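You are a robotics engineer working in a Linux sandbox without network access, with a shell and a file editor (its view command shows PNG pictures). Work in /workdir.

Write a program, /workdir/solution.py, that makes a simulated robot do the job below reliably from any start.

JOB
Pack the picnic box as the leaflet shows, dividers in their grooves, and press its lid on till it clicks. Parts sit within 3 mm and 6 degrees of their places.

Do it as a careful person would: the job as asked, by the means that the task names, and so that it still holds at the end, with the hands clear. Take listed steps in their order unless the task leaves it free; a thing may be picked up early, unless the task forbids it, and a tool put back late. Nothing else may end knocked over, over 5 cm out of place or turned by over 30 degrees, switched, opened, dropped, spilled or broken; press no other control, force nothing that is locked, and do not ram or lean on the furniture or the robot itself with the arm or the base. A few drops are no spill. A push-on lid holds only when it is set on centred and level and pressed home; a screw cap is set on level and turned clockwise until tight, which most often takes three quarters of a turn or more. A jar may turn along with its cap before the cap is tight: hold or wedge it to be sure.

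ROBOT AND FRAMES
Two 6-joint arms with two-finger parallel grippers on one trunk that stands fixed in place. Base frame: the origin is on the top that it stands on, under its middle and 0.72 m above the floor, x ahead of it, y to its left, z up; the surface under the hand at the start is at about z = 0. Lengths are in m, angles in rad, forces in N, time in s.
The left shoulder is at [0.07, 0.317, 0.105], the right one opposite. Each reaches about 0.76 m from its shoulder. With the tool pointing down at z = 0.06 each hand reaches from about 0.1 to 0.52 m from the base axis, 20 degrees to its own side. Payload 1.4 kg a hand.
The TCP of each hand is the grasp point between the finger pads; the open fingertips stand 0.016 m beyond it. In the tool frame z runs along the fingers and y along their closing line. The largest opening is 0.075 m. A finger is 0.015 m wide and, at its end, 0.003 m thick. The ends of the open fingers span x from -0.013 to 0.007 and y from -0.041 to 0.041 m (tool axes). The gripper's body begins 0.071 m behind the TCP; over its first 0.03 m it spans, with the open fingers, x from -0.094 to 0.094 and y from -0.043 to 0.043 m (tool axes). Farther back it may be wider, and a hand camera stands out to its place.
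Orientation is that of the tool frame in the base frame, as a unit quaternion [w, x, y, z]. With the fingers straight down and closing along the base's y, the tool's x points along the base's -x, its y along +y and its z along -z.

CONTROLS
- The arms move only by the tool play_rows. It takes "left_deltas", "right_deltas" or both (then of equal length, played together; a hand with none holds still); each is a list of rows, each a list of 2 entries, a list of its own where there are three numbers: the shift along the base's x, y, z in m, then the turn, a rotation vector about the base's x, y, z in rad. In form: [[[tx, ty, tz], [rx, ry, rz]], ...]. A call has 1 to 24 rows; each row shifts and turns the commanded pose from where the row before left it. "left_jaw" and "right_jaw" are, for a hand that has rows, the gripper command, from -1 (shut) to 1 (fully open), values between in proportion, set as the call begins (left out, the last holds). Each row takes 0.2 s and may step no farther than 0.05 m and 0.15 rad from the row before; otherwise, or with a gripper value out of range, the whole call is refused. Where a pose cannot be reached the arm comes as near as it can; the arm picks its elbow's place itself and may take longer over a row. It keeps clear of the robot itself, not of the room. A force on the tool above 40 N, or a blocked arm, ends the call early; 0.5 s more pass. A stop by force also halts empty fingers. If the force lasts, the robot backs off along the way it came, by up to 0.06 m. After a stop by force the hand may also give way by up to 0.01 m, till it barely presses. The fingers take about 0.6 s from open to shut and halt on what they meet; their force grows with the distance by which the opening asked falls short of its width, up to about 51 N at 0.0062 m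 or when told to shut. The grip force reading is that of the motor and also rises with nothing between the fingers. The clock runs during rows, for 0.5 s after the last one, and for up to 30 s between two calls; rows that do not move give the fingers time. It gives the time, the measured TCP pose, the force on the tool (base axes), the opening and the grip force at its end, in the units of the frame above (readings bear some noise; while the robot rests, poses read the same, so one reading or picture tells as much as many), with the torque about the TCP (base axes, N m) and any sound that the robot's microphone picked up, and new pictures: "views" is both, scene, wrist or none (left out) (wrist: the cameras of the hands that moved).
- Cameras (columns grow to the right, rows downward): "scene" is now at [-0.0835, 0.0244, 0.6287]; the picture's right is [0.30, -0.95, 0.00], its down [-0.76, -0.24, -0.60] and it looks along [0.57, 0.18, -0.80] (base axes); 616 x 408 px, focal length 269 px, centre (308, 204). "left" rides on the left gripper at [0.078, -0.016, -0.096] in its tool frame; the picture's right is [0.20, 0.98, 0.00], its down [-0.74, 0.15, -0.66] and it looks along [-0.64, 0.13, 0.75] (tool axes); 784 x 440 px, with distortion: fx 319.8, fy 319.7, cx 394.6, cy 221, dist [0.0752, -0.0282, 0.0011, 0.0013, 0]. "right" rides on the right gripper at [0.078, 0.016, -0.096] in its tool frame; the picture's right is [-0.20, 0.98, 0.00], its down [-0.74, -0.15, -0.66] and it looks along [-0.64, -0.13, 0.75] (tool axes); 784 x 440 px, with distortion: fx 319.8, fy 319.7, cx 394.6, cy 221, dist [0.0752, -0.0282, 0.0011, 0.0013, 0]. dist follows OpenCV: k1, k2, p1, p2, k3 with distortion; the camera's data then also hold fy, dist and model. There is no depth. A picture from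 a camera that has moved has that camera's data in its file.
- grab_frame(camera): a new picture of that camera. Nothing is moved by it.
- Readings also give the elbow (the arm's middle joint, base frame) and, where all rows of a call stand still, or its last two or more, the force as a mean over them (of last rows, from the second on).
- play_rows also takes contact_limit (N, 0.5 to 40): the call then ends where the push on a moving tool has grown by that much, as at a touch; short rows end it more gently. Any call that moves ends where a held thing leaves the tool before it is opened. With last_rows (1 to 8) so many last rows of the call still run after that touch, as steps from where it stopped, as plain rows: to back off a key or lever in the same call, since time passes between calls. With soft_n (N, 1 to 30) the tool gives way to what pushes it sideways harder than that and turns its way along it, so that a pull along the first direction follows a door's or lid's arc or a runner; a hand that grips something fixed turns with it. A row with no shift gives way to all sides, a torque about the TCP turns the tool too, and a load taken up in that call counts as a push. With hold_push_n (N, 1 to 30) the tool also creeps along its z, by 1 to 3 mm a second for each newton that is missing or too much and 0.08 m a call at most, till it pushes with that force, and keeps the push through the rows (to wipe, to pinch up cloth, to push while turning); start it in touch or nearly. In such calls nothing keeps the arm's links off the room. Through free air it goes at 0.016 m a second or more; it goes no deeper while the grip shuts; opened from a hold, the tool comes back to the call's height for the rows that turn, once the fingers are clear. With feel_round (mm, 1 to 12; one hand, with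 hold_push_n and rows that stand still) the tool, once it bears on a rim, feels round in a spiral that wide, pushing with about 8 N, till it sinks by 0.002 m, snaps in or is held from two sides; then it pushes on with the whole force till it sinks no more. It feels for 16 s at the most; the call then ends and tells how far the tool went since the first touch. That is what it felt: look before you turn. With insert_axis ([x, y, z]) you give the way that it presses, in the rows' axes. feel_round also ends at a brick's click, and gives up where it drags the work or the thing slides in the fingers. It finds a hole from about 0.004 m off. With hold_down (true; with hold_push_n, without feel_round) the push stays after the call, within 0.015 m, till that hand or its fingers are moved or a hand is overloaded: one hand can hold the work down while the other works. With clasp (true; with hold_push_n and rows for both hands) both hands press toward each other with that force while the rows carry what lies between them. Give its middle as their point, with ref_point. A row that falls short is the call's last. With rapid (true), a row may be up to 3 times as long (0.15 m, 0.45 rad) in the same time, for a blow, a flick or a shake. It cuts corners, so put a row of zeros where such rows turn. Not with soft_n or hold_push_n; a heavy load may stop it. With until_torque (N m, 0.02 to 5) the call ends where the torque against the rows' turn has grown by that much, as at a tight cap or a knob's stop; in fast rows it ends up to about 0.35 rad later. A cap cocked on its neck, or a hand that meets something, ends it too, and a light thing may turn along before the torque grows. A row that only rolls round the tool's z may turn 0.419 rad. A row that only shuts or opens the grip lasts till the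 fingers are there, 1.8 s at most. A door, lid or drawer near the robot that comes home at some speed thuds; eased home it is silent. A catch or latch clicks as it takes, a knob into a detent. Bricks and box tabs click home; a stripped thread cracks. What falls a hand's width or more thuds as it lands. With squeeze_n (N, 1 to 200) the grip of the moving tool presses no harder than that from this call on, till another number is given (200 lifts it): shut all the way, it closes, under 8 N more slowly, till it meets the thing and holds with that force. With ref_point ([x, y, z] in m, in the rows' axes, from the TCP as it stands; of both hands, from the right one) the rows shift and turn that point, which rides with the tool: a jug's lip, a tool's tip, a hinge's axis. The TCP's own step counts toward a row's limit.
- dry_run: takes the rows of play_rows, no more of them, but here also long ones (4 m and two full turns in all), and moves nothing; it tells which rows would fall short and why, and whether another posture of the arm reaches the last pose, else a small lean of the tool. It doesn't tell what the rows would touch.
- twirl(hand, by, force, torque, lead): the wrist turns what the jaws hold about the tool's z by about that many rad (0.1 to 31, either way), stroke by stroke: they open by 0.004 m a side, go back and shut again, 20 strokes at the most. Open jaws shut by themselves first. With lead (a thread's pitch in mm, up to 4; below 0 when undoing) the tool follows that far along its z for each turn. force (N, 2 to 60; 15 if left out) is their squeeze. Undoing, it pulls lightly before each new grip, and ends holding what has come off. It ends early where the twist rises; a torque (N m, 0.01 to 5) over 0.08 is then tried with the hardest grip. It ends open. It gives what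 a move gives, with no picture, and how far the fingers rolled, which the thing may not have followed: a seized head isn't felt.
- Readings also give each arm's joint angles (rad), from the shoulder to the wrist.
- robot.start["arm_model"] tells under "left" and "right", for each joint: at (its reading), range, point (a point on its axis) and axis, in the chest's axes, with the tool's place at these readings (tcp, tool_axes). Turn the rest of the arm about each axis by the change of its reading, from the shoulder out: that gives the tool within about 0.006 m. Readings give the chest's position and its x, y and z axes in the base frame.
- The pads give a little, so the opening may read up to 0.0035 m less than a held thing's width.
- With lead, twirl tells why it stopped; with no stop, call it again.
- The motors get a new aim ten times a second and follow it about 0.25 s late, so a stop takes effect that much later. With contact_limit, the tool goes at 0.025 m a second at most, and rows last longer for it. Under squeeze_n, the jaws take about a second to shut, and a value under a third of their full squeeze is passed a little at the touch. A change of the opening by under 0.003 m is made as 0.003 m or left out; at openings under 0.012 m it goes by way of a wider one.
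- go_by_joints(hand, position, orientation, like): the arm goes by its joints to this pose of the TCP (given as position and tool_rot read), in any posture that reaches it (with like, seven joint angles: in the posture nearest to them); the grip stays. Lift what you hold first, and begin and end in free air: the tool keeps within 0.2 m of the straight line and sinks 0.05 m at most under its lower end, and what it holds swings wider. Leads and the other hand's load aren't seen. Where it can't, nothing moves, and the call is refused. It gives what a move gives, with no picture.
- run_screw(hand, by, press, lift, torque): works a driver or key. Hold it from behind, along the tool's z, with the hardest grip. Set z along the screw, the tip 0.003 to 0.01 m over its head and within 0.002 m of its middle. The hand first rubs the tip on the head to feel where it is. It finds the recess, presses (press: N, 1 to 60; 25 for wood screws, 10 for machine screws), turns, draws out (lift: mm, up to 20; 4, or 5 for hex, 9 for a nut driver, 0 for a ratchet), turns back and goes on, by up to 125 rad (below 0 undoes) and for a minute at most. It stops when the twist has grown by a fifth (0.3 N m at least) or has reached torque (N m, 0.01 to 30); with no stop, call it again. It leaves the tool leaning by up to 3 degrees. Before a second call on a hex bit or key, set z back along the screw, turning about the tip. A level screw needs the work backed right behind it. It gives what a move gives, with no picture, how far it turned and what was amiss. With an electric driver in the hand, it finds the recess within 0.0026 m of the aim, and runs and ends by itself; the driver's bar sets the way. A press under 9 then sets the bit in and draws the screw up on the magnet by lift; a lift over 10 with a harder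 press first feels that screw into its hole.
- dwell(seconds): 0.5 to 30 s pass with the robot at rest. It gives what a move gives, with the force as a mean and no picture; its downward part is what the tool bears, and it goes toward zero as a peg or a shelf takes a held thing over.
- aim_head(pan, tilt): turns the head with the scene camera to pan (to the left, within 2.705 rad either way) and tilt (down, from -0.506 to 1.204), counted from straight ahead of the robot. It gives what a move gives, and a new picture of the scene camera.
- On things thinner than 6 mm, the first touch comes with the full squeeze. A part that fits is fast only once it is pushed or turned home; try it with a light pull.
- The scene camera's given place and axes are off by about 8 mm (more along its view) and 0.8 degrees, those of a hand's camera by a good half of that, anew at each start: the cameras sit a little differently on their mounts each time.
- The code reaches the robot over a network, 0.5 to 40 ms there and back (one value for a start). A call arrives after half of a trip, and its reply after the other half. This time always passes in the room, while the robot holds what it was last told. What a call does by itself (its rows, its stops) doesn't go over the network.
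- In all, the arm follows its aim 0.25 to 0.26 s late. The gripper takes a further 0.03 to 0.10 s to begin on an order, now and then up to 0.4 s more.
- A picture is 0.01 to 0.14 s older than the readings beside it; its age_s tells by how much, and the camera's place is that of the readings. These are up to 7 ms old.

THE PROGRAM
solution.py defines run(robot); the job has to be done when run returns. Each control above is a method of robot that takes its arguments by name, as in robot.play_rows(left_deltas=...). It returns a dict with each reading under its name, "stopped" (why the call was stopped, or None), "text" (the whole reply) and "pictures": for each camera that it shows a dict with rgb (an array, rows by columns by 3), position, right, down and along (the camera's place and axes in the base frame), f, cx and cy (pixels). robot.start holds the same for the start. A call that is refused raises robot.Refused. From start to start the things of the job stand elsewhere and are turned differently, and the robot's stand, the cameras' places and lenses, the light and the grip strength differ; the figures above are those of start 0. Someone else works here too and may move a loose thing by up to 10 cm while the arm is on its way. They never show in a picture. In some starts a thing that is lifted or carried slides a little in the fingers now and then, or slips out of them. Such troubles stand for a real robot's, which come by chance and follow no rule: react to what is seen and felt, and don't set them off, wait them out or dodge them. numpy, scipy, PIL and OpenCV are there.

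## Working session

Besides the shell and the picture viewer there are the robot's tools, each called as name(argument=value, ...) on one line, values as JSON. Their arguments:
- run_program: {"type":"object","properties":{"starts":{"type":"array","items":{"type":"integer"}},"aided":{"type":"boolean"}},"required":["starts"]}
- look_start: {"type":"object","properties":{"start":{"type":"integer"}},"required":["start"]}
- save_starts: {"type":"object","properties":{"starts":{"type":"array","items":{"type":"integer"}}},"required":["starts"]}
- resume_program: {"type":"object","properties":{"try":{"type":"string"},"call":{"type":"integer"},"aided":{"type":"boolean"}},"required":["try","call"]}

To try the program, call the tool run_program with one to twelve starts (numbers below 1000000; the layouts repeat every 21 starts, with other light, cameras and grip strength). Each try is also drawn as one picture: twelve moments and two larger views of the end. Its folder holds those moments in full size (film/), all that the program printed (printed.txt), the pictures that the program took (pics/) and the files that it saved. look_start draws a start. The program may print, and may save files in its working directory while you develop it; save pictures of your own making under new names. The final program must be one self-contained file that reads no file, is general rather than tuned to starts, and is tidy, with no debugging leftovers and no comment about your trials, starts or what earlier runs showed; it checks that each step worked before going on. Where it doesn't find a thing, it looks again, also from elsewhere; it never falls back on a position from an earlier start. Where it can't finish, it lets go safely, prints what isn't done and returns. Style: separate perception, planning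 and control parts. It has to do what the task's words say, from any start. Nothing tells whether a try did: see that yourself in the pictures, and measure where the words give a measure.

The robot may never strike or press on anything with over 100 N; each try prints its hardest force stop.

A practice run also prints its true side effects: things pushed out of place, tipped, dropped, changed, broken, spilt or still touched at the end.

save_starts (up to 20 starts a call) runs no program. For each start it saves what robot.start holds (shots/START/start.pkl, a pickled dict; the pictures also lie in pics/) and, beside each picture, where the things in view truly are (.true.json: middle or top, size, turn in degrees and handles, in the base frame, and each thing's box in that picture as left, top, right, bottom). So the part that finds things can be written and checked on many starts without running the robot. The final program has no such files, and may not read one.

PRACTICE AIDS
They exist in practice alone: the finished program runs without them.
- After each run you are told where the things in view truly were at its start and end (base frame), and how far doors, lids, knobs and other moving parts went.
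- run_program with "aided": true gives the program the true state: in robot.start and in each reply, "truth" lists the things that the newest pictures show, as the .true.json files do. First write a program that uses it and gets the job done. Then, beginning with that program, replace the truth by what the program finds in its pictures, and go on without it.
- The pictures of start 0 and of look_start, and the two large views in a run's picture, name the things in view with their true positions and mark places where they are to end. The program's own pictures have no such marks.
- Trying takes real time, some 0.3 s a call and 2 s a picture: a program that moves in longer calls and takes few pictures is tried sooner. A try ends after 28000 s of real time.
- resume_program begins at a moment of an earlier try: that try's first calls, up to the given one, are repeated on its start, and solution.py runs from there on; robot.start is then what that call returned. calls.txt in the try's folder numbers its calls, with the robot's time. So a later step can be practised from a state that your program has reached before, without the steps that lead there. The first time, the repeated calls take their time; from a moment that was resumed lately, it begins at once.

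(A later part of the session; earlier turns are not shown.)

```bash
cd /workdir && cat src/b_parts.py src/a_geom.py
```

```text
# ======================================================================================
# Catalogue: the robot's build, the parts, and the plan on the leaflet
# ======================================================================================

# Hue in degrees, saturation (below 0 for cool hues) and value, as (none, full, full, none) bounds.
PAINTS = {
    "mat": (None, (-0.6, -0.45, 0.2, 0.33), (0.15, 0.25, 0.85, 1.0)),
    "paper": (None, (-0.3, -0.2, 0.25, 0.38), (0.4, 0.55, 2, 3)),
    "rice": (None, (-0.3, -0.2, 0.36, 0.5), (0.3, 0.45, 2, 3)),
    "grey": (None, (-0.6, -0.4, 0.5, 1.0), (-1, 0, 0.33, 0.48)),
    "dark": (None, None, (-1, 0, 0.2, 0.32)),
    "yellow": ((31, 37, 58, 66), (0.5, 0.68, 2, 3), (0.12, 0.22, 2, 3)),
    "rim": ((25, 33, 60, 75), (0.12, 0.5, 2, 3), (0.2, 0.32, 2, 3)),
    "orange": ((12, 18, 29, 34), (0.62, 0.76, 2, 3), (0.15, 0.28, 2, 3)),
    "red": ((-20, -10, 12, 19), (0.5, 0.64, 2, 3), (0.1, 0.2, 2, 3)),
    "pink": ((-30, -15, 14, 23), (0.15, 0.25, 0.56, 0.68), (0.14, 0.28, 2, 3)),
    "lime": ((55, 63, 90, 105), (0.25, 0.38, 0.8, 0.95), (0.1, 0.2, 2, 3)),
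    "green": ((58, 68, 125, 140), (0.35, 0.52, 2, 3), (0.06, 0.12, 0.65, 0.85)),
    "teal": ((140, 150, 180, 190), (-3, -2, -0.45, -0.3), (0.08, 0.15, 0.7, 0.9)),
    "blue": ((180, 195, 235, 250), (-3, -2, -0.28, -0.15), (0.05, 0.1, 0.55, 0.7)),
}
SHADES = {"rice": 1, "dark": -1, "grey": -1, "blue": -1}    # paints that are lighter or darker than what lies round them
MAT_COLOUR = np.array([150.0, 160.0, 160.0])


class Solid:
    """A convex piece, stacked from rounded rectangles (z, half x, half y, corner[, x, y]) in mm.

    With a wall it is hollow and open at the top. Its faces across y mirror their background, and so
    show no outline, when they are seen at a sine below its gloss.
    """

    def __init__(self, paint, layers, wall=0.0, at=(0, 0), capped=False, gloss=0.0):
        self.paint, self.wall, self.capped, self.gloss = paint, wall * MM, capped, gloss
        self.layers = np.array([(*row, *at)[:6] for row in layers], float) * MM
        angle = np.concatenate([np.linspace(k, k + 1, 9) for k in range(4)]) * np.pi / 2
        side = np.repeat([(1, 1), (-1, 1), (-1, -1), (1, -1)], 9, axis=0)
        ring = np.c_[np.cos(angle), np.sin(angle)]
        points = np.vstack([np.c_[side * (hx - r, hy - r) + ring * r + (x, y), np.full(36, z)]
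                            for z, hx, hy, r, x, y in self.layers])
        hull = ConvexHull(points)
        self.points = points[hull.vertices]
        self.planes = np.unique(hull.equations.round(6), axis=0)
        self.low, self.high = points.min(0), points.max(0)
        self.centre, self.radius = (self.low + self.high) / 2, norm(self.high - self.low) / 2
        face, corner = np.nonzero(hull.neighbors > np.arange(len(hull.neighbors))[:, None])
        edges = points[hull.simplices[face[:, None], (corner[:, None] + (1, 2)) % 3]]
        sides = hull.equations[np.c_[face, hull.neighbors[face, corner]], :3]
        twist = (np.cross(sides[:, 0], sides[:, 1]) * (edges[:, 1] - edges[:, 0])).sum(1)
        sides[twist < 0] = sides[twist < 0, ::-1]
        self.edges, self.sides = edges[abs(twist) > 1e-8], sides[abs(twist) > 1e-8]
        z, hx, hy, r = layers[-1][:4]
        inset = wall - max(self.high[0] / MM - hx, 0)
        self.mouth = Solid(paint, [(z - k, hx - inset, hy - inset, r - inset) for k in (0.5, 0.4)]) if wall else None

    def warped(self, warp):
        """A copy for the eye, deformed by an affine map."""
        other, back = copy.copy(self), inverse(warp)
        other.points, other.edges = carry(warp, self.points), carry(warp, self.edges)
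        other.sides, other.planes = self.sides @ back[:3, :3], self.planes @ back
        other.mouth = self.mouth and self.mouth.warped(warp)
        return other

    def distance(self, points):
        """Signed distance of points from the surface."""
        z = points[..., 2]
        hx, hy, r, x, y = (np.interp(z, self.layers[:, 0], c) for c in self.layers.T[1:])
        side = _corner_distance(abs(points[..., 0] - x) - hx + r, abs(points[..., 1] - y) - hy + r) - r
        if self.wall:
            side = abs(side + self.wall / 2) - self.wall / 2
        return _corner_distance(side, np.maximum(z - self.high[2], self.low[2] - z))

    def blocks(self, eye, points, margin):
        """Which sight lines from the eye to the points pass through this piece."""
        room = margin - self.planes[:, :3] @ eye - self.planes[:, 3]
        rate = (points - eye) @ self.planes[:, :3].T
        with np.errstate(divide="ignore", invalid="ignore"):
            reach = room / rate
        enter = np.where(rate < 0, reach, 0).max(1)
        hit = enter < np.where(rate > 0, reach, 1).min(1).clip(max=1)
        if self.wall:
            entry = eye + (points - eye) * enter[:, None]
            hit &= self.distance(entry) < 2 * margin + 0.5 * MM
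        return hit


def _corner_distance(a, b):
    return np.hypot(a.clip(0), b.clip(0)) + np.maximum(a, b).clip(max=0)


def block(paint, hx, hy, low, high, corner=0.0, edge=0.0, **more):
    """A box or cylinder whose top and bottom edges are rounded by edge."""
    arc = [(edge * (1 - np.cos(a)), edge * (1 - np.sin(a))) for a in np.linspace(0, np.pi / 2, 4 if edge else 1)]
    rows = [(low + up, cut) for up, cut in arc] + [(high - up, cut) for up, cut in arc[::-1]]
    return Solid(paint, [(z, hx - cut, hy - cut, max(corner - cut, 0)) for z, cut in rows], **more)


def lathe(paint, profile, **more):
    return Solid(paint, [(z, r, r, r) for z, r in profile], **more)


@dataclass(eq=False)
class Kind:
    """A sort of thing. Its origin is the middle of its foot; a flat one is held across its y axis."""
    name: str
    solids: list
    is_round: bool = False
    topples: tuple = ()     # angles about its y axis at which it can also rest
    bites: tuple = ()       # heights in mm at which the pads may take it, the best first
    squeeze: float = 0.0    # grip force in N; soft food has none set, and is held by a slight dent

    def __post_init__(self):
        self.points = np.vstack([s.points for s in self.solids])
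        self.half = self.points.max(0)[:2]
        self.height = self.points[:, 2].max()
        self.middle = np.array([0, 0, self.height / 2])
        self.radius = norm(self.points - self.middle).max()
        self.small = self.radius < 35 * MM
        self.mark = max(self.solids, key=lambda s: (s.paint in PAINTS, s.high[2]))    # the piece it is spotted by


def divider(name, paint, half):
    layers = [(0, half, 1.4, 0), (21.2, half, 1.4, 0), (34, half - 11.9, 1.4, 0)]
    return Kind(name, [Solid(paint, layers, gloss=0.4)], bites=(22, 26), squeeze=40)


def cup(name, paint):
    flutes, floor = lathe("clear", [(0, 17), (23, 22.4)], wall=1.5), lathe("floor", [(0.5, 16), (1.5, 16)])
    return Kind(name, [lathe(paint, [(0, 18), (22.7, 23.3)], wall=1.1), flutes, floor], True, bites=(14, 18), squeeze=4)


def cake(name, paint):
    profile = [(0, 12.5), (1, 13.4), (5, 14.3), (12, 14.9), (20, 14.6), (25, 14), (28, 12.6), (30, 10.2), (31, 4)]
    return Kind(name, [lathe(paint, profile)], True, (90,), (17, 22, 24, 25.5))


def lid_rim():
    """Four bars, each the hull of the skirt that goes over the box and the flange that rests on it."""
    section = [(0, 0, 1.5), (6, 0, 5.6), (8.2, 0, 5.6), (9, 1.2, 5.6)]
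    bars = []
    for side in (-1, 1):
        bars.append(Solid("rim", [(z, 96.7, (b - a) / 2, 0, 0, side * (72.7 - (a + b) / 2)) for z, a, b in section]))
        bars.append(Solid("rim", [(z, (b - a) / 2, 70.9, 0, side * (98.9 - (a + b) / 2), 0) for z, a, b in section]))
    return bars


# Pieces painted "plain" or "floor" hide what lies behind them but are not fitted; "clear" ones are only obstacles.
MAT = Kind("mat", [block("mat", 400, 150, 0, 6)])
LEAFLET = Kind("leaflet", [block("paper", 209, 1, 0, 297)])
RACK = Kind("rack", [block("plain", 102, 42, 0, 12)])
CLOTH = Kind("cloth", [block("clear", 65, 65, 0, 45, 65, 20)], True)
RIBS = [(89.6, 19, 2.4, 4.5), (-89.6, 19, 2.4, 4.5), (16, 12.2, 4.5, 2.8), (16, -63.5, 4.5, 2.5)]
BOX = Kind("box", [block("yellow", 95, 69, 0, 26, 5, 1, wall=3), block("floor", 91, 65, 1, 4)]
           + [block("clear", hx, hy, 3, 25, at=(x, y)) for x, y, hx, hy in RIBS])
LID = Kind("lid", [block("yellow", 25, 8, 30.8, 49, 3.2, 3.2), *lid_rim(), block("clear", 96, 70, 9, 31)],
           bites=(40, 43), squeeze=45)
LONG_DIVIDER, SHORT_DIVIDER = divider("long divider", "green", 91.5), divider("short divider", "orange", 41)
ROLL = Kind("roll", [block("dark", 17.9, 17.9, 0, 30, 17.9, 0.4, capped=True), lathe("rice", [(29.9, 16.9), (30, 16.9)])],
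            True, (90,), (17, 21, 23, 25))
BLUE_CUP, RED_CUP = cup("blue cup", "blue"), cup("red cup", "red")
PINK_CAKE, GREEN_CAKE = cake("pink cake", "pink"), cake("green cake", "lime")
OMELETTE = Kind("omelette", [block("yellow", 9.55, 21.1, 0, 29, 5, 4.8)], False, (90,), (16, 20, 23))
BOTTLE = Kind("bottle", [lathe("dark", [(0, 9.2), (1.1, 10.3), (26, 10.3), (28, 8)]),
                         lathe("red", [(28, 6.9), (38, 6.9), (39, 6)])], True, (90,), (18, 22), 10)
TRUNK = [block("clear", 55, 55, 0, 50, 55), block("clear", 28, 28, 0, 600, 28)]
FOOT = [block("clear", 64, 64, 0, 150, 64), block("clear", 45, 105, 0, 15)]
FLOOR, CUP_FLOOR = 4 * MM, 4 * MM
DIVIDERS, CAKES = (LONG_DIVIDER, SHORT_DIVIDER), (PINK_CAKE, GREEN_CAKE)
RACK_FLOOR = 9 * MM
AROUND_MAT = np.mgrid[-0.45:0.46:0.03, -0.3:0.19:0.03, 0.02:0.03].reshape(3, -1).T     # where parts are looked for

# The leaflet, in its order: (part, place along and across the box in mm, turn in degrees).
PLAN = [(LONG_DIVIDER, 0, 19, 0), (SHORT_DIVIDER, 16, -24.5, 90),
        (ROLL, -63, 43.5, 0), (ROLL, -21, 43.5, 0), (ROLL, 21, 43.5, 0), (ROLL, 63, 43.5, 0),
        (BLUE_CUP, -64, -25, 0), (RED_CUP, -13, -25, 0), (PINK_CAKE, -64, -25, 0), (GREEN_CAKE, -13, -25, 0),
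        (OMELETTE, 32.3, -25, 0), (OMELETTE, 54.2, -25, 0), (BOTTLE, 79.5, -25, 0)]

# A finger's section along the tool's z, in mm: (z, back x, front x, inner y, outer y).
FINGER = np.array([(-62, -92, 7, 3.2, 24), (-47, -64, 7, 3.3, 23), (-32.4, -48, 5.7, 2.1, 16.9),
                   (-11.5, -29, 5.7, 0.7, 8), (2, -16.5, 5.7, -0.1, 5.5), (15.8, -3.2, 5.7, -0.1, 2.8)])
PALM = block("plain", 50, 46, -95, -62, at=(-45, 0))
LIMBS = [(1, block("plain", 33, 33, -50, 200, 33)), (1, block("plain", 50, 50, 170, 310, 50)),       # (link, piece)
         (2, block("plain", 50, 50, -50, 290, 50)), (3, block("plain", 60, 60, -110, 50, 60)),
         (5, block("plain", 90, 50, -110, 0, 20, at=(-70, 0)))]
OPEN = 75 * MM
BITE = np.array([-1.3, 0, 10.5]) * MM   # the spot on the pads that is brought to a part


def finger_solids(width):
    solids = []
    for side in (-1, 1):
        rows = [(z, (front - back) / 2, (outer - inner) / 2, 0, (front + back) / 2,
                 side * (outer + inner + width / MM) / 2) for z, back, front, inner, outer in FINGER]
        solids += [Solid("grey" if low[0] > -40 else "plain", (low, high)) for low, high in zip(rows, rows[1:])]
    return solids + [PALM]


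HANDS = ("left", "right")
DOWN = frame(np.diag([-1.0, 1.0, -1.0]))


class Linkage:
    """The kinematics of one arm; all methods also take stacks of poses or joint angles."""

    AXES = (2, 1, 1, 1, 0, 2)
    LOW = np.array([-2.5, -1.535, 0.45, -1.535, -1.535, -2.059])
    HIGH = np.array([2.5, 2.059, 3.054, 1.535, 1.535, 2.059])
    SHOULDER, UPPER, FORE, BEND, WRIST = (0.02, 0, 0.105), 0.264, 0.2522, 0.24, 0.074
    SPAN = 0.511
    TOOL = DOWN @ shift(0.0446, 0, 0.166)

    def __init__(self, model):
        self.base = np.r_[model["point"][0][:2], 0.0]

    def links(self, joints):
        angles = np.moveaxis(joints - (0, 0, self.BEND, np.pi - self.BEND, 0, 0), -1, 0)
        offsets = (self.base, self.SHOULDER, (0, 0, self.UPPER), (0, 0, self.FORE), (0, 0, -self.WRIST), (0, 0, 0))
        moves = [shift(*offset) @ turn(axis, angle) for offset, axis, angle in zip(offsets, self.AXES, angles)]
        return list(itertools.accumulate(moves, np.matmul))

    def tool(self, joints):
        return self.links(joints)[-1] @ self.TOOL

    def _planar(self, pose):
        """The arm's swing, the wrist's pose and pitch in the arm's plane, and the forearm's end from the shoulder."""
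        wrist = pose @ inverse(self.TOOL)
        x, y, z = np.moveaxis(wrist[..., :3, 3] - self.base, -1, 0)
        swing = np.arctan2(y, x)
        rest = turn(2, -swing) @ wrist
        pitch = np.arctan2(rest[..., 0, 2], rest[..., 2, 2])
        out = np.hypot(x, y) + self.WRIST * np.sin(pitch) - self.SHOULDER[0]
        return swing, rest, pitch, out, z + self.WRIST * np.cos(pitch) - self.SHOULDER[2]

    def overreach(self, pose):
        """The level shift that brings a pose near enough for the elbow to stay bent."""
        swing, _, _, out, up = self._planar(pose)
        excess = (out - np.sqrt((self.SPAN ** 2 - up ** 2).clip(0))).clip(0)
        return -excess[..., None] * np.stack([np.cos(swing), np.sin(swing), 0 * swing], -1)

    def joints(self, pose):
        swing, rest, pitch, out, up = self._planar(pose)
        cosine = (out ** 2 + up ** 2 - self.UPPER ** 2 - self.FORE ** 2) / (2 * self.UPPER * self.FORE)
        bend = np.arccos(np.clip(cosine, -1, 1))
        lean = np.arctan2(out, up) - np.arctan2(self.FORE * np.sin(bend), self.UPPER + self.FORE * np.cos(bend))
        elbow = bend + self.BEND
        return np.stack([swing, lean, elbow, np.pi + pitch - lean - elbow, -np.arcsin(rest[..., 1, 2].clip(-1, 1)),
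                         np.arctan2(rest[..., 1, 0], rest[..., 1, 1])], -1)

    def slack(self, pose):
        """The least distance of a joint from its limit at this pose; below 0 when out of reach."""
        joints = self.joints(pose)
        return np.minimum(joints - self.LOW, self.HIGH - joints).min(-1)


"""Pack the picnic box as its leaflet shows and press the lid on.

The file has five parts: geometry, the catalogue of parts, perception, planning and control.
Poses are 4 x 4 matrices, twists are (shift, turn), and lengths are in metres.
"""
import contextlib
import copy
import itertools
from collections import Counter
from dataclasses import dataclass

import cv2
import numpy as np
from scipy.spatial import ConvexHull
from scipy.spatial.transform import Rotation

MM = 1e-3
DEG = np.pi / 180
PRINT = False  #DEV
log = checkpoint = lambda *a: None  #DEV


# ======================================================================================
# Geometry
# ======================================================================================

def norm(v):
    return np.sqrt((v * v).sum(-1))


def frame(rotation=np.eye(3), position=(0, 0, 0)):
    pose = np.eye(4)
    pose[:3, :3], pose[:3, 3] = rotation, position
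    return pose


def shift(x=0.0, y=0.0, z=0.0):
    return frame(position=(x, y, z))


def turn(axis, angle):
    """Turn about the axis 0, 1 or 2; an array of angles gives an array of poses."""
    i, j = (axis + 1) % 3, (axis + 2) % 3
    pose = np.tile(np.eye(4), np.shape(angle) + (1, 1))
    pose[..., i, i] = pose[..., j, j] = np.cos(angle)
    pose[..., j, i], pose[..., i, j] = np.sin(angle), -np.sin(angle)
    return pose


def inverse(pose):
    return np.linalg.inv(pose)


def carry(pose, points):
    return points @ np.swapaxes(pose[..., :3, :3], -1, -2) + pose[..., None, :3, 3]


def rotvec(rotation):
    return Rotation.from_matrix(rotation).as_rotvec()


def twisted(twist):
    return frame(cv2.Rodrigues(np.array(twist[3:], float))[0], twist[:3])


def twist_of(pose):
    return np.r_[pose[:3, 3], rotvec(pose[:3, :3])]


def step_between(start, end):
    """Shift and turn, in the outer axes, that lead from one pose to the other."""
    return np.r_[end[:3, 3] - start[:3, 3], rotvec(end[:3, :3] @ start[:3, :3].T)]


def stepped(pose, step):
    return frame(twisted(step)[:3, :3] @ pose[:3, :3], pose[:3, 3] + step[:3])


def adjoint(pose):
    rotation = pose[:3, :3]
    out = np.zeros((6, 6))
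    out[:3, :3] = out[3:, 3:] = rotation
    out[:3, 3:] = np.cross(pose[:3, 3], rotation.T).T
    return out


def spread(shifts, turns):
    """Standard deviations of a twist, given in millimetres and degrees."""
    return np.r_[np.ones(3) * shifts * MM, np.ones(3) * turns * DEG]
```

```bash
cd /workdir && sed -n 1,330p src/d_scene.py
```

```text
# ======================================================================================
# Perception: one joint belief about the arms, the cameras and the things
# ======================================================================================

class Belief:
    """A Gaussian over all the small errors; each user owns a slot of it."""

    def __init__(self):
        self.mean, self.cov = np.zeros(0), np.zeros((0, 0))

    def claim(self, sigma):
        slot = slice(len(self.mean), len(self.mean) + len(sigma))
        self.mean, self.cov = np.pad(self.mean, (0, len(sigma))), np.pad(self.cov, (0, len(sigma)))
        self.reset(slot, np.diag(sigma ** 2))
        return slot

    def reset(self, slot, covariance):
        self.fade(slot, np.zeros(len(covariance)), covariance)

    def fade(self, slot, keep, covariance):
        self.mean[slot] *= keep
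        self.cov[slot] *= keep[:, None]
        self.cov[:, slot] *= keep
        self.cov[slot, slot] += covariance

    def update(self, slopes, information, pull):
        """Take in evidence about slopes @ errors."""
        cross = self.cov @ slopes.T
        gain = cross @ np.linalg.inv(np.eye(len(pull)) + information @ slopes @ cross)
        self.mean += gain @ pull
        self.cov -= gain @ information @ cross.T
        self.cov = (self.cov + self.cov.T) / 2


class Node:
    """Something with an uncertain pose on its parent; without a parent it is on the table."""

    def __init__(self, belief, parent=None, base=None, sigma=np.zeros(6)):
        self.belief, self.parent, self.base = belief, parent, base
        self.slot = belief.claim(sigma)

    @property
    def local(self):
        return self.base @ twisted(self.belief.mean[self.slot])

    @property
    def pose(self):
        return self.parent.pose @ self.local if self.parent else self.local

    def slopes(self):
        """The twist of this node, about the base frame's origin, per error."""
        slopes = self.parent.slopes() if self.parent else np.zeros((6, len(self.belief.mean)))
        slopes[:, self.slot] += adjoint(self.pose)
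        return slopes


class Thing(Node):
    """A part or an obstacle. It is known once found, and sure once seen from close by."""

    def __init__(self, belief, kind):
        super().__init__(belief)
        self.kind, self.solids = kind, kind.solids
        self.sure, self.seen, self.missed = False, -1, -1
        self.packed = False     # checked in its place, and left alone since

    @property
    def known(self):
        return self.base is not None

    @property
    def lost(self):
        return not self.known or self.missed > self.seen

    @property
    def middle(self):
        return (self.pose @ shift(*self.kind.middle))[:3, 3]

    def put(self, pose, sigma, parent=None):
        """Start afresh at a pose, with deviations about the middle in the parent's axes."""
        self.parent, self.base = parent, inverse(parent.pose) @ pose if parent else pose
        self.belief.reset(self.slot, doubt(self.kind, self.base, sigma))
        self.solids = self.kind.solids

    def squash(self, factor):
        """Note that the fingers which hold it press it thinner by a factor."""
        axis = self.local[1, :3]
        warp = frame(np.eye(3) + (factor - 1) * np.outer(axis, axis), self.kind.middle)
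        self.solids = [solid.warped(warp @ shift(*-self.kind.middle)) for solid in self.kind.solids]

    def loosen(self, sigma):
        self.belief.fade(self.slot, np.ones(6), doubt(self.kind, self.base, sigma))


def doubt(kind, pose, sigma):
    change = adjoint(frame(pose[:3, :3].T, kind.middle))
    return change @ np.diag(sigma ** 2) @ change.T


class Hand:
    """Where a tool truly is: its reading, bent by joint offsets, sag, play and the arm's footing."""

    PLAY = np.full(6, 0.2 * DEG)
    MASSES = np.array([1.2, 1.0, 0.4, 1.2])     # upper arm, forearm, wrist, gripper
    SHARES = np.array([[0, .5, .5, 0, 0, 0], [0, 0, .5, .5, 0, 0], [0, 0, 0, 1, 0, 0], [0, 0, 0, 0, 0, 1]])
    BORNE = np.arange(6)[:, None] <= np.array([1, 2, 3, 5])

    def __init__(self, belief, name, start):
        self.belief, self.name, self.parent = belief, name, None
        self.linkage = Linkage(start["arm_model"][name])
        self.footing = belief.claim(spread(7, 0.8))
        self.offsets = belief.claim(np.full(6, 1.5 * DEG))
        self.softness = belief.claim(np.array([0, 3, 4, 10, 10, 10]) * 1e-3)
        self.play = belief.claim(self.PLAY)
        self.joints = self.width = self.held = self.girth = None
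        self.read(start)
        mount = inverse(self.reading) @ camera_pose(start["pictures"][name])
        self.camera = Node(belief, self, mount, spread(3.3, 0.4))

    def read(self, reply):
        w, *xyz = reply[self.name + "_tool_rot"]
        self.reading = frame(Rotation.from_quat([*xyz, w]).as_matrix(), reply[self.name + "_position"])
        self.force, self.grip = np.array(reply[self.name + "_wrist_force"]), reply[self.name + "_gripper_force"]
        joints, width = self.linkage.joints(self.reading), reply[self.name + "_grip_width"]
        if self.joints is not None:
            moved = (abs(joints - self.joints) - 0.0005).clip(0)
            keep = np.exp(-moved / 0.08)
            self.belief.fade(self.play, keep, np.diag(self.PLAY ** 2 * (1 - keep ** 2 + 0.3 * moved.any())))
        if self.width is None or abs(width - self.width) > 0.25 * MM:
            self.width, self.solids = width, finger_solids(width)
        self.joints = joints
        self.axes, self.loads = self._mechanics(joints)
        self._cache = None, None

    def _mechanics(self, joints):
        """The joints' unit twists and the torque that gravity puts on each."""
        links = self.linkage.links(joints)
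        points = np.stack([link[..., :3, 3] for link in links], -2)
        axes = np.stack([link[..., :3, axis] for link, axis in zip(links, Linkage.AXES)], -2)
        weights = self.SHARES @ points
        weights[..., 3, :] -= 0.07 * axes[..., 5, :]
        levers = weights[..., None, :, :] - points[..., None, :]
        torques = 9.8 * (levers[..., 0] * axes[..., 1:2] - levers[..., 1] * axes[..., 0:1])
        return np.concatenate([np.cross(points, axes), axes], -1), (torques * self.BORNE) @ self.MASSES

    def truth(self, reading):
        """The true tool pose at a reading, or at a stack of them."""
        mean, joints = self.belief.mean, self.linkage.joints(reading)
        bent = joints + mean[self.offsets] + mean[self.play] + mean[self.softness] * self._mechanics(joints)[1]
        base = shift(*self.linkage.base)
        footing = base @ twisted(mean[self.footing]) @ inverse(base)
        return footing @ self.linkage.tool(bent) @ inverse(self.linkage.tool(joints)) @ reading

    def reading_for(self, pose, rounds=3):
        """The reading at which the tool is truly at a pose."""
        reading = pose
        for _ in range(rounds):
            reading = reading @ inverse(self.truth(reading)) @ pose
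        return reading

    @property
    def pose(self):
        key = self.belief.mean.tobytes()
        if self._cache[0] != key:
            self._cache = key, self.truth(self.reading)
        return self._cache[1]

    def slopes(self):
        slopes = np.zeros((6, len(self.belief.mean)))
        slopes[:, self.footing] = adjoint(shift(*self.linkage.base))
        slopes[:, self.offsets] = slopes[:, self.play] = self.axes.T
        slopes[:, self.softness] = self.axes.T * self.loads
        return slopes


def camera_pose(data):
    axes = np.array([data["right"], data["down"], data["along"]], float).T
    return frame(Rotation.from_matrix(axes).as_matrix(), data["position"])


def heading(pose):
    return np.arctan2(pose[1, 0], pose[0, 0])


def resting(kind, pose, point):
    """The pose moved so that the thing rests on the level of a point, with its middle above that point."""
    points = carry(pose, kind.points)
    middle = carry(pose, kind.middle[None])[0]
    return shift(point[0] - middle[0], point[1] - middle[1], point[2] - points[:, 2].min()) @ pose


def in_sight(kind):
    """How far the hand's camera is trusted with each way of shifting in the fingers; it sees a divider edge on."""
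    return np.array([0.2, 1, 0.5, 1, 0.05, 1]) if kind in DIVIDERS else np.ones(6)


def pinched(kind, held, planned):
    """A thing's pose in the tool's frame once the pads have centred it and turned it flat against them."""
    axis = held[:3, :3] @ planned[1, :3]
    if kind.is_round:
        axis = np.array([0, 1, 0]) - held[:3, 2] * held[1, 2]
    swing = np.cross(axis / norm(axis), (0, 1, 0))
    held = shift(*BITE) @ twisted(np.r_[0, 0, 0, swing]) @ shift(*-BITE) @ held
    return shift(y=-carry(held, kind.middle[None])[0, 1]) @ held


class Scene:
    """Finds and follows everything on the table in the pictures it is given."""

    def __init__(self, start):
        self.belief = belief = Belief()
        self.hands = {name: Hand(belief, name, start) for name in HANDS}
        self.cameras = {name: hand.camera for name, hand in self.hands.items()}
        self.cameras["scene"] = Node(belief, sigma=spread(np.array([8, 8, 14]), 0.9))
        self.gains = dict.fromkeys(self.cameras, np.array([0.95, 1.0, 1.12]))
        self.mat, self.box, self.leaflet, self.rack, self.cloth, self.lid = (
            Thing(belief, kind) for kind in (MAT, BOX, LEAFLET, RACK, CLOTH, LID))
        self.parts = [Thing(belief, kind) for kind, *_ in PLAN]
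        self.things = [self.mat, self.box, *self.parts, self.lid, self.leaflet, self.rack, self.cloth]
        self.count, self.focus = 0, None
        self.hints = {}         # by kind, the points where the scene camera has seen its paint
        self.unsearched = np.ones(len(AROUND_MAT))      # the odds that a missing thing has been overlooked there
        self.phantoms = []      # (kind, point) that a close look did not bear out

    def read(self, reply):
        for hand in self.hands.values():
            hand.read(reply)

    def take(self, hand, thing, planned, width, pose=None):
        """Note that a hand has closed on a thing of some width, about as planned (thing in the tool's frame)."""
        held = pinched(thing.kind, inverse(hand.pose) @ (thing.pose if pose is None else pose), planned)
        turns = np.array([2, 3, 2]) if thing.kind.small else np.array([0.7, 0.7, 0.4])
        thing.put(hand.pose @ held, spread(np.array([1.2, 0.3, 0.7]), turns) * in_sight(thing.kind), hand)
        hand.held, hand.girth = thing, width

    def seat(self, hand, level):
        """Note that what a hand holds has been pushed flat against the floor of the box."""
        thing = hand.held
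        there = inverse(self.box.pose) @ thing.pose
        pose = self.box.pose @ resting(thing.kind, turn(2, heading(there)), (*carry(there, thing.kind.middle[None])[0, :2], level))
        self.take(hand, thing, inverse(hand.pose) @ pose, hand.girth, pose)

    def leave(self, hand, parent, level):
        """Note that a hand has let go of what it held, on a level in the box or on the table."""
        thing, hand.held = hand.held, None
        pose, sigma = thing.pose, spread(2, 4)
        if abs(pose[2, 2]) > 0.9:
            upright = turn(2, heading(pose)) @ turn(0, np.pi * (pose[2, 2] < 0))
            pose = resting(thing.kind, upright, (*thing.middle[:2], level))
            sigma = spread(np.array([1.5, 1.5, 0.4]), np.array([1.2, 1.2, 3]) * (1 if thing.kind.small else 0.4))
        thing.put(pose, sigma, parent)
        if parent:
            self.jostle()

    def lose(self, thing):
        """Note that a thing is no longer where it was believed to be."""
        if isinstance(thing.parent, Hand):
            thing.parent.held = None
            thing.put(resting(thing.kind, thing.pose, thing.middle * (1, 1, 0)), spread(20, 20))
        if thing.sure:
            self.unsearched = 1 + 9.0 * (norm(carry(self.mat.pose, AROUND_MAT) - thing.middle) < 0.13)
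        thing.sure, thing.seen, thing.missed = False, -1, self.count

    def refute(self, thing):
        """Note that what was taken for a thing from afar is something else."""
        self.phantoms.append((thing.kind, thing.middle))
        self.lose(thing)
        if thing is not self.box:
            thing.parent = thing.base = None

    def shows(self, thing):
        """Whether the last picture showed a thing where it is now believed to be."""
        return thing.seen == self.count

    def jostle(self):
        """Allow for the box, and for what is in it, having been touched."""
        self.box.loosen(spread(np.array([0.6, 0.6, 0]), np.array([0, 0, 0.3])))
        for thing in self.parts:
            if thing.parent is self.box and thing.kind.small:
                thing.loosen(spread(np.array([0.4, 0.4, 0.1]), np.array([0.3, 0.3, 1])))

    def observe(self, name, data):
        """Update the belief with one picture."""
        self.count += 1
        for hand, thing in ((hand, hand.held) for hand in self.hands.values() if hand.held):
            thing.loosen(spread(np.array([0.2, 0.05, 0.2]), np.array([0.1, 0.5, 0.1])) * in_sight(thing.kind))
            if not thing.kind.squeeze:
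                thing.squash(np.clip((hand.width + 0.4 * MM) / hand.girth, 0.6, 1))
        self.picture, self.camera = Picture(data, self.gains[name]), self.cameras[name]
        self.close = name != "scene"
        self.fits = []  #DEV
        if not self.close:
            self.camera.base = camera_pose(data)
            if not self.mat.known:
                self._find_mat()
        if not self.mat.known or (self.close and not self.leaflet.known):
            return
        if self._balance(name):
            self.picture = Picture(data, self.gains[name])
        self._calibrate()
        for thing in (self.mat, self.box, *self.parts, self.lid):
            if thing.known and (thing.sure or (not thing.lost and (not self.close or thing in (self.mat, self.box)))):
                self._follow(thing)
        if not self.close and not self.leaflet.known:
            self._find_surroundings()
        sought = [t for t in (self.box, self.lid, *self.parts)
                  if (t.lost or (self.close and not t.sure)) and not isinstance(t.parent, Hand)]
        for kind in dict.fromkeys(t.kind for t in sought):
            self._search([t for t in sought if t.kind is kind])
        if not self.rack.sure:
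            self._find_rack()
        if self.focus and self.focus.lost:
            self._note_searched()

    # ---- what a picture should show ---------------------------------------------------

    def _others(self, *but):
        """Everything else that can hide a thing, as (solid, pose in the camera's frame)."""
        view = inverse(self.camera.pose)
        nodes = [t for t in self.things if t.known and t is not self.mat] + list(self.hands.values())
        nodes = [node for node in nodes if node not in but]
        poses = [view @ node.pose for node in nodes]
        return [(solid, pose) for node, pose in zip(nodes, poses) for solid in node.solids if solid.paint != "clear"]

    def _limbs(self):
        view = inverse(self.camera.pose)
        return [(solid, view @ hand.linkage.links(hand.joints)[link]) for hand in self.hands.values() for link, solid in LIMBS]

    def _relation(self, node):
        """A node's pose in the camera's frame, its twist per error, and that twist's covariance."""
        slopes = adjoint(inverse(node.pose)) @ (node.slopes() - self.camera.slopes())
```

```bash
cd /workdir && sed -n 331,602p src/d_scene.py
```

```text
        return inverse(self.camera.pose) @ node.pose, slopes, slopes @ self.belief.cov @ slopes.T

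    def _on_level(self, pixels, height):
        """Where the sight lines through pixels meet a level plane."""
        eye = self.camera.pose
        rays = self.picture.rays(np.asarray(pixels, float)) @ eye[:3, :3].T
        return eye[:3, 3] + rays * ((height - eye[2, 3]) / rays[:, 2:].clip(max=-1e-3))

    def _blobs(self, mask, height, least):
        """The patches of a mask, each as a sample of its points on a level plane and its area there."""
        count, labels, stats, _ = cv2.connectedComponentsWithStats(mask.astype("u1"))
        for label in range(1, count):
            x, y, width, rows, size = stats[label]
            if size >= least:
                pixels = np.argwhere(labels[y:y + rows, x:x + width] == label)[::size // 1500 + 1, ::-1] + (x, y)
                points = self._on_level(pixels, height)
                depth = carry(inverse(self.camera.pose), points)[:, 2].mean()
                yield points, size * (depth / self.picture.focal[0]) ** 2

    def _balance(self, name):
        """Set the camera's white balance from the bare mat; tells whether it changed."""
        grid = np.stack(np.meshgrid(np.arange(-0.38, 0.39, 0.01), np.arange(-0.13, 0.14, 0.01), [0.006]), -1)
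        points = carry(inverse(self.camera.pose) @ self.mat.pose, grid.reshape(-1, 3))
        points = points[self.picture.shows(self.picture.pixels(points))]
        points = points[~hidden(points, self._others(self.mat), 8 * MM)]
        pixels = self.picture.pixels(points)[None]
        bare = probe(self.picture.paint("mat"), pixels)[0] > 0.2 if len(points) else np.zeros(0, bool)
        if bare.sum() < 120:
            return False
        gain = MAT_COLOUR / np.median(probe(self.picture.raw, pixels)[0][bare], axis=0)
        changed = abs(gain / self.gains[name] - 1).max() > 0.05
        self.gains[name] = (gain + self.gains[name]) / 2 if self.close and not changed else gain
        return changed

    # ---- following known things -------------------------------------------------------

    def _accept(self, match, slopes, pose, middle, radius):
        """Fuse a match, allowing for small faults of the shape and the lens."""
        blur = 0.12 * MM + 0.15 * norm((pose @ shift(*middle))[:3, 3]) / self.picture.focal[0]
        change = adjoint(shift(*middle))
        floor = change @ np.diag(np.repeat([blur, blur / radius], 3) ** 2) @ change.T
        soften = np.linalg.inv(np.eye(6) + match.information @ floor)
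        self.belief.update(slopes, soften @ match.information, soften @ match.pull)

    def _calibrate(self):
        """Learn from the fingers how a hand's camera sits on its mount."""
        hand = self.camera.parent
        if hand is None or hand.width < 20 * MM or np.trace(self.belief.cov[self.camera.slot, self.camera.slot]) < 1e-6:
            return
        pose, slopes, covariance = self._relation(hand)
        match = fit(self.picture, hand.solids, pose, covariance, self._others(hand), rounds=7)
        self.fits.append(("fingers", match))  #DEV
        if match and match.count > 120 and match.support > 0.8:
            self._accept(match, slopes, pose, np.zeros(3), 0.05)

    def _track(self, thing, others, slack=np.zeros(6)):
        """Fit a thing near where it is believed to be, allowing it to have strayed by a slack."""
        pose, _, covariance = self._relation(thing)
        covariance = covariance + doubt(thing.kind, thing.base, slack)
        outline = Outline(self.picture, thing.solids, pose, others)
        if len(outline) < 16:
            return None
        moves = outline.slopes(pose)
        reach = 3 * np.sqrt(((moves @ covariance) * moves).sum(1)).max()
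        starts = [None]
        if reach > 6 and thing.kind is not MAT:
            starts = [slide_onto(self.picture, thing.solids, pose, others, min(reach, 70))[0]]
        if thing.kind in DIVIDERS and slack.any():
            starts += [pose @ shift(k * slack[0]) for k in (-2, -1, 1, 2)]
        if thing is self.box and self.close:    # its rims have several edges side by side
            starts += [pose @ shift(x * MM, y * MM) for x, y in ((0, 0), (3, 0), (-3, 0), (0, 3), (0, -3))]
        best = None
        for match in filter(None, (fit(self.picture, thing.solids, pose, covariance, others, s) for s in starts)):
            if best is None or match.support > best.support + 0.015:
                best = match
            if best.support > 0.965:
                break
        return best

    def _slacks(self, thing):
        """The ways in which a thing may have strayed unnoticed, each with the support below which it is tried."""
        if thing is self.box:
            return [(spread(np.array([k, k, 0.3]), np.array([0.3, 0.3, 1.5 + k / 4])), 0.88) for k in (3, 22)]
        if isinstance(thing.parent, Hand):
            return [(spread(np.array([k / 2, 0.3, k]), np.array([0.5, 6, 0.5])) * in_sight(thing.kind), 0.8) for k in (3, 7)]
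        flat, at_stake = np.array([1, 1, 0.05, 0.03, 0.03, 1]), thing is self.focus
        if thing.parent is self.box and thing.kind.small:
            return [(flat * spread(3, 6), 0.7), (spread(4, 10), 0.5 * at_stake)]
        if thing is self.mat or (thing.kind in DIVIDERS and thing.parent is self.box):
            return [(spread(3, 6), 0.7 * at_stake)]
        level, bound = flat if thing.kind in DIVIDERS else 1, 0.75 if thing.kind.small else 0.88
        return [(level * spread(3, 6), bound), (level * spread(9, 14), bound * at_stake)]

    def _follow(self, thing):
        kind = thing.kind
        distance = norm(thing.middle - self.camera.pose[:3, 3])
        if (thing.packed and kind.small) or (thing.sure and not self.close) or (self.close and distance > 0.26 + 2 * kind.radius):
            return
        others, strayed = self._others(thing), np.zeros(6)
        match = self._track(thing, others)
        steady = thing.parent is not None and kind is not LID
        for slack, bound in self._slacks(thing):
            if match and match.support < bound and match.count > 24 and self.close:
                wider, gain = self._track(thing, others, slack), (1.5 if steady else 1.1) / np.sqrt(match.count)
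                if wider and wider.support > max(0.65, match.support + gain) and wider.count > 0.7 * match.count:
                    match, strayed = wider, slack
                    self.fits.append(("WIDE", None))  #DEV
        self.fits.append((kind.name, match))  #DEV
        if match and match.support > (0.35 if kind is MAT else 0.45 if isinstance(thing.parent, Hand) else 0.55):
            thing.loosen(strayed + spread(0.08, 0.2) * kind.small)
            pose, slopes, _ = self._relation(thing)
            self._accept(match, slopes, pose, kind.middle, kind.radius)
            thing.seen, thing.sure = self.count, thing.sure or self.close
        elif match and match.count > (45 if steady else 30) and match.support < 0.3 and not thing.packed:
            thing.missed = self.count

    # ---- finding things ---------------------------------------------------------------

    def _find_mat(self):
        """The mat is the cool rectangle on the warm table that bears the box; its y axis points ahead."""
        cell, (_, saturation, value) = 0.005, self.picture.hsv
        span = np.arange(-200, 201) * cell
        grid = np.stack(np.meshgrid(span, span, [MAT.height]), -1)[:, :, 0]
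        pixels = self.picture.pixels(carry(inverse(self.camera.pose), grid))
        coolness = probe((1 - saturation / 0.35).clip(0, 1) * (value > 0.25), pixels) * self.picture.shows(pixels)
        yellow = probe(self.picture.paint("yellow"), pixels) * self.picture.shows(pixels)
        length, width = np.round(2 * MAT.half / cell).astype(int)
        best = 0.25, None
        for yaw in range(-180, 0, 3):
            spin = cv2.getRotationMatrix2D((200, 200), yaw, 1)
            plan, box = (cv2.warpAffine(image.astype("f4"), spin, image.shape) for image in (coolness, yellow))
            band, ends = cv2.blur(plan, (length, 5)), cv2.blur(plan, (5, width))
            sides = np.maximum(*(np.roll(band, k * (width // 2 + 3), 0) for k in (-1, 1)))
            ends = np.maximum(*(np.roll(ends, k * (length // 2 + 3), 1) for k in (-1, 1)))
            borne = cv2.dilate(cv2.blur(box, (30, 22)), np.ones((width // 3, length // 2)))
            score = (cv2.blur(plan, (length, width)) - 0.7 * sides - 0.3 * ends) * (borne / 0.6).clip(0, 1)
            row, column = np.unravel_index(score.argmax(), score.shape)
            if score.max() > best[0]:
                best = score.max(), turn(2, yaw * DEG) @ shift(span[column], span[row])
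        print(best[0]) if PRINT else 0  #DEV
        if best[1] is not None:
            self.mat.put(best[1], spread(np.array([20, 20, 0.1]), np.array([0.01, 0.01, 3])))

    def on_mat(self, point):
        """How far a point lies inside the mat's edge, seen from above."""
        return (MAT.half - abs(carry(inverse(self.mat.pose), np.atleast_2d(point))[:, :2])).min(1)

    def level(self, point):
        return MAT.height * np.clip(0.5 + self.on_mat(point)[0] / 0.03, 0, 1)

    def in_box(self, point):
        return self.box.known and (abs(carry(inverse(self.box.pose), point[None])[0, :2]) < BOX.half).all()

    def _rest(self, kind, lean, yaw, point):
        """The pose, and the doubt about it, of a thing at rest with its middle over a point."""
        inside, boxed = self.on_mat(point)[0], kind is not BOX and self.in_box(point)
        astride = abs(inside) < (kind.radius + 10 * MM if kind.small else 25 * MM)
        level = RACK_FLOOR if kind in DIVIDERS and not boxed else self.level(point)
        level += boxed * (BOX.height - 4 * MM if kind is LID else FLOOR)
        pose = resting(kind, turn(2, yaw) @ turn(1, lean * DEG), (point[0], point[1], level))
        tilt = 12 if lean or boxed or (astride and kind.small) else 3 if astride or kind.small else 0.3
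        return pose, spread(np.array([10, 10, 10 if boxed else 3 if astride else 0.5]), np.array([tilt, tilt, 12]))

    def _candidates(self, kind, wanted):
        """Points over which lies a patch of a kind's topmost paint that nothing else accounts for."""
        mark, size = kind.mark, np.sort(kind.mark.high - kind.mark.low)
        view = inverse(self.camera.pose)
        screen = [(LEAFLET.solids[0], view @ self.leaflet.pose)]
        if not self.close and kind is ROLL:     # the arms are black and white too
            screen += self._limbs()
        owners = [(solid, view @ other.pose) for other in self.things
                  if not other.lost and other not in wanted and any(s.paint == mark.paint for s in other.solids)
                  and not (kind is LID and self.close and self.in_box(other.middle))
                  for solid in other.solids if solid.paint != "clear"]
        mask = self.picture.paint(mark.paint) > 0.5
        for points, area in self._blobs(mask, mark.centre[2] + 4 * MM, 40 if self.close else 3):
            point, seen = points.mean(0), carry(view, points)
            u, v, _ = carry(inverse(self.mat.pose), point[None])[0]
            if (0.08 < area / (size[1] * size[2]) < 3 and abs(u) < 0.6 and -0.4 < v < 0.3
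                    and 0.06 < min(norm(point - hand.linkage.base) for hand in self.hands.values()) < 0.85
                    and norm(point[:2]) > 65 * MM
                    and not (self.cloth.known and norm((point - self.cloth.middle)[:2]) < 0.055)
                    and (not self.close or norm(seen.mean(0)) < 0.3 + kind.radius)
                    and hidden(seen, screen, 3 * MM).mean() < 0.5 and hidden(2 * seen, owners, 2 * MM).mean() < 0.6):
                yield point

    def _recognise(self, kind, point, others):
        """Try a kind over a point in each of its ways of resting; gives the best (merit, pose, sigma, match)."""
        view, eye = inverse(self.camera.pose), self.camera.pose[:3, 3]
        reach = np.clip(kind.radius * self.picture.focal[0] / norm(carry(view, point[None])[0]) / 2, 3, 30)
        trials, found = [], []
        for lean in (0, *kind.topples):
            step = 15 if not kind.small else 30 if self.close else 45
            yaws = range(-90, 90, step) if not kind.is_round else range(0, 360, step) if lean else [0]
            for yaw in yaws:
                pose, sigma = self._rest(kind, lean, heading(self.mat.pose) + yaw * DEG, point)
                mark = carry(pose, kind.mark.centre[None])[0]
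                pose[:3, 3] += eye + (point - eye) * (mark[2] - eye[2]) / (point[2] - eye[2]) - mark
                slid, score = slide_onto(self.picture, kind.solids, view @ pose, others, reach)
                trials.append((score + 0.1 * (lean == 0), pose, sigma, slid))
        for score, pose, sigma, slid in sorted(trials, key=lambda trial: -trial[0])[:4 if self.close else 2]:
            if kind in DIVIDERS and self.close and abs(slid[:3, 1] @ slid[:3, 3]) < 0.25 * norm(slid[:3, 3]):
                break   # seen end on, its ends are too easily mistaken
            slopes = adjoint(inverse(pose)) @ self.camera.slopes()
            covariance = doubt(kind, pose, sigma) + slopes @ self.belief.cov @ slopes.T
            match = fit(self.picture, kind.solids, view @ pose, covariance, others, slid) if score > 0.15 else None
            if match and match.count > 20 and match.contrast > 0.3:
                found.append((match.support + match.contrast + 0.05 * (pose[2, 2] > 0.9), pose, sigma, match))
        return max(found, key=lambda entry: entry[0], default=(0,))

    def _worth_a_try(self, point, wanted):
        """A patch is examined if it lies where a wanted thing should be, or could be in the hand's way."""
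        if not self.close and any(kind is wanted[0].kind and norm((p - point)[:2]) < 0.03 for kind, p in self.phantoms):
            return False
        if any(t.known and norm((t.middle - point)[:2]) < 25 * MM + t.kind.radius / 3 for t in wanted):
            return True
        lost = [t for t in wanted if t.lost]
        if self.box in lost:
            return True
        if self.focus in lost:
            return self.close or self.focus.parent is self.box or not self.in_box(point)
        handy = not self.close or norm((self.camera.parent.pose[:3, 3] - point)[:2]) < 0.12
        return bool(lost) and handy and not self.in_box(point)

    def _search(self, wanted):
        """Look for things of one kind that are unknown, gone from their place or not yet seen from close by."""
        kind, others = wanted[0].kind, self._others(*wanted)
        points = [point for point in self._candidates(kind, wanted) if self._worth_a_try(point, wanted)]
        found = [self._recognise(kind, point, others) for point in points]
        if not self.close:
            self.hints.setdefault(kind, []).extend(points)
        taken = [t.middle for t in self.parts if t.kind is kind and not t.lost and t not in wanted]
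        for merit, pose, sigma, match in sorted((f for f in found if f[0] > 1.0), key=lambda entry: -entry[0]):
            middle = (self.camera.pose @ match.pose @ shift(*kind.middle))[:3, 3]
            there = [t for t in wanted if t.known and norm(t.middle - middle) < 15 * MM + kind.radius]
            lost = [t for t in wanted if t.lost]
            thing = min(there or lost, key=lambda t: norm(t.middle - middle) if t.known else 0.12, default=None)
            if thing and all(norm(middle - other) > min(kind.half) for other in taken):
                self.fits.append((kind.name + " found %.2f" % merit, match))  #DEV
                thing.put(pose, sigma, self.box if kind is not BOX and self.in_box(middle) else None)
                self._accept(match, self._relation(thing)[1], inverse(self.camera.pose) @ pose, kind.middle, kind.radius)
                thing.seen, thing.missed = self.count, -1
                thing.sure = self.close and (thing is self.focus and match.support > 0.92 if kind in DIVIDERS else match.support > 0.75)
                wanted.remove(thing)
                taken.append(middle)

    def _note_searched(self):
        points = carry(inverse(self.camera.pose) @ self.mat.pose, AROUND_MAT)
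        shown = self.picture.shows(self.picture.pixels(points), 25) & (points[:, 2] > 0)
        shown &= ~hidden(points, self._others() + ([] if self.close else self._limbs()), 10 * MM)
        self.unsearched[shown] *= np.where(norm(points[shown]) < 0.28, 0.1, 1) if self.close else 0.65

    def _find_surroundings(self):
        """The leaflet leans behind the mat, and a cloth may lie near it."""
        behind, sigma = self.mat.pose @ shift(y=0.18) @ turn(0, -30 * DEG), spread(np.array([15, 15, 1]), 1)
        match = fit(self.picture, LEAFLET.solids, inverse(self.camera.pose) @ behind, doubt(LEAFLET, behind, sigma), [])
        self.fits.append(("leaflet", match))  #DEV
        self.leaflet.put(self.camera.pose @ match.pose if match and match.support > 0.5 else behind, sigma, self.mat)
        patches = [(area, points.mean(0)) for points, area in self._blobs(self.picture.paint("teal") > 0.5, 0.025, 60)
                   if self.on_mat(points.mean(0))[0] > -0.3]
        if patches:
            self.cloth.put(shift(*max(patches, key=lambda patch: patch[0])[1][:2]), spread(5, 1), self.mat)

    def _find_rack(self):
        """The rack lies under the two dividers while they stand side by side."""
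        long, short = self.parts[:2]
        if long.known and short.known and not (long.parent or short.parent) and norm(long.middle - short.middle) < 0.06:
            x, y, _ = (long.middle + short.middle) / 2
            self.rack.put(shift(x, y, MAT.height) @ turn(2, heading(long.pose)), spread(1, 1), self.mat)
            self.rack.sure = long.sure and short.sure
```

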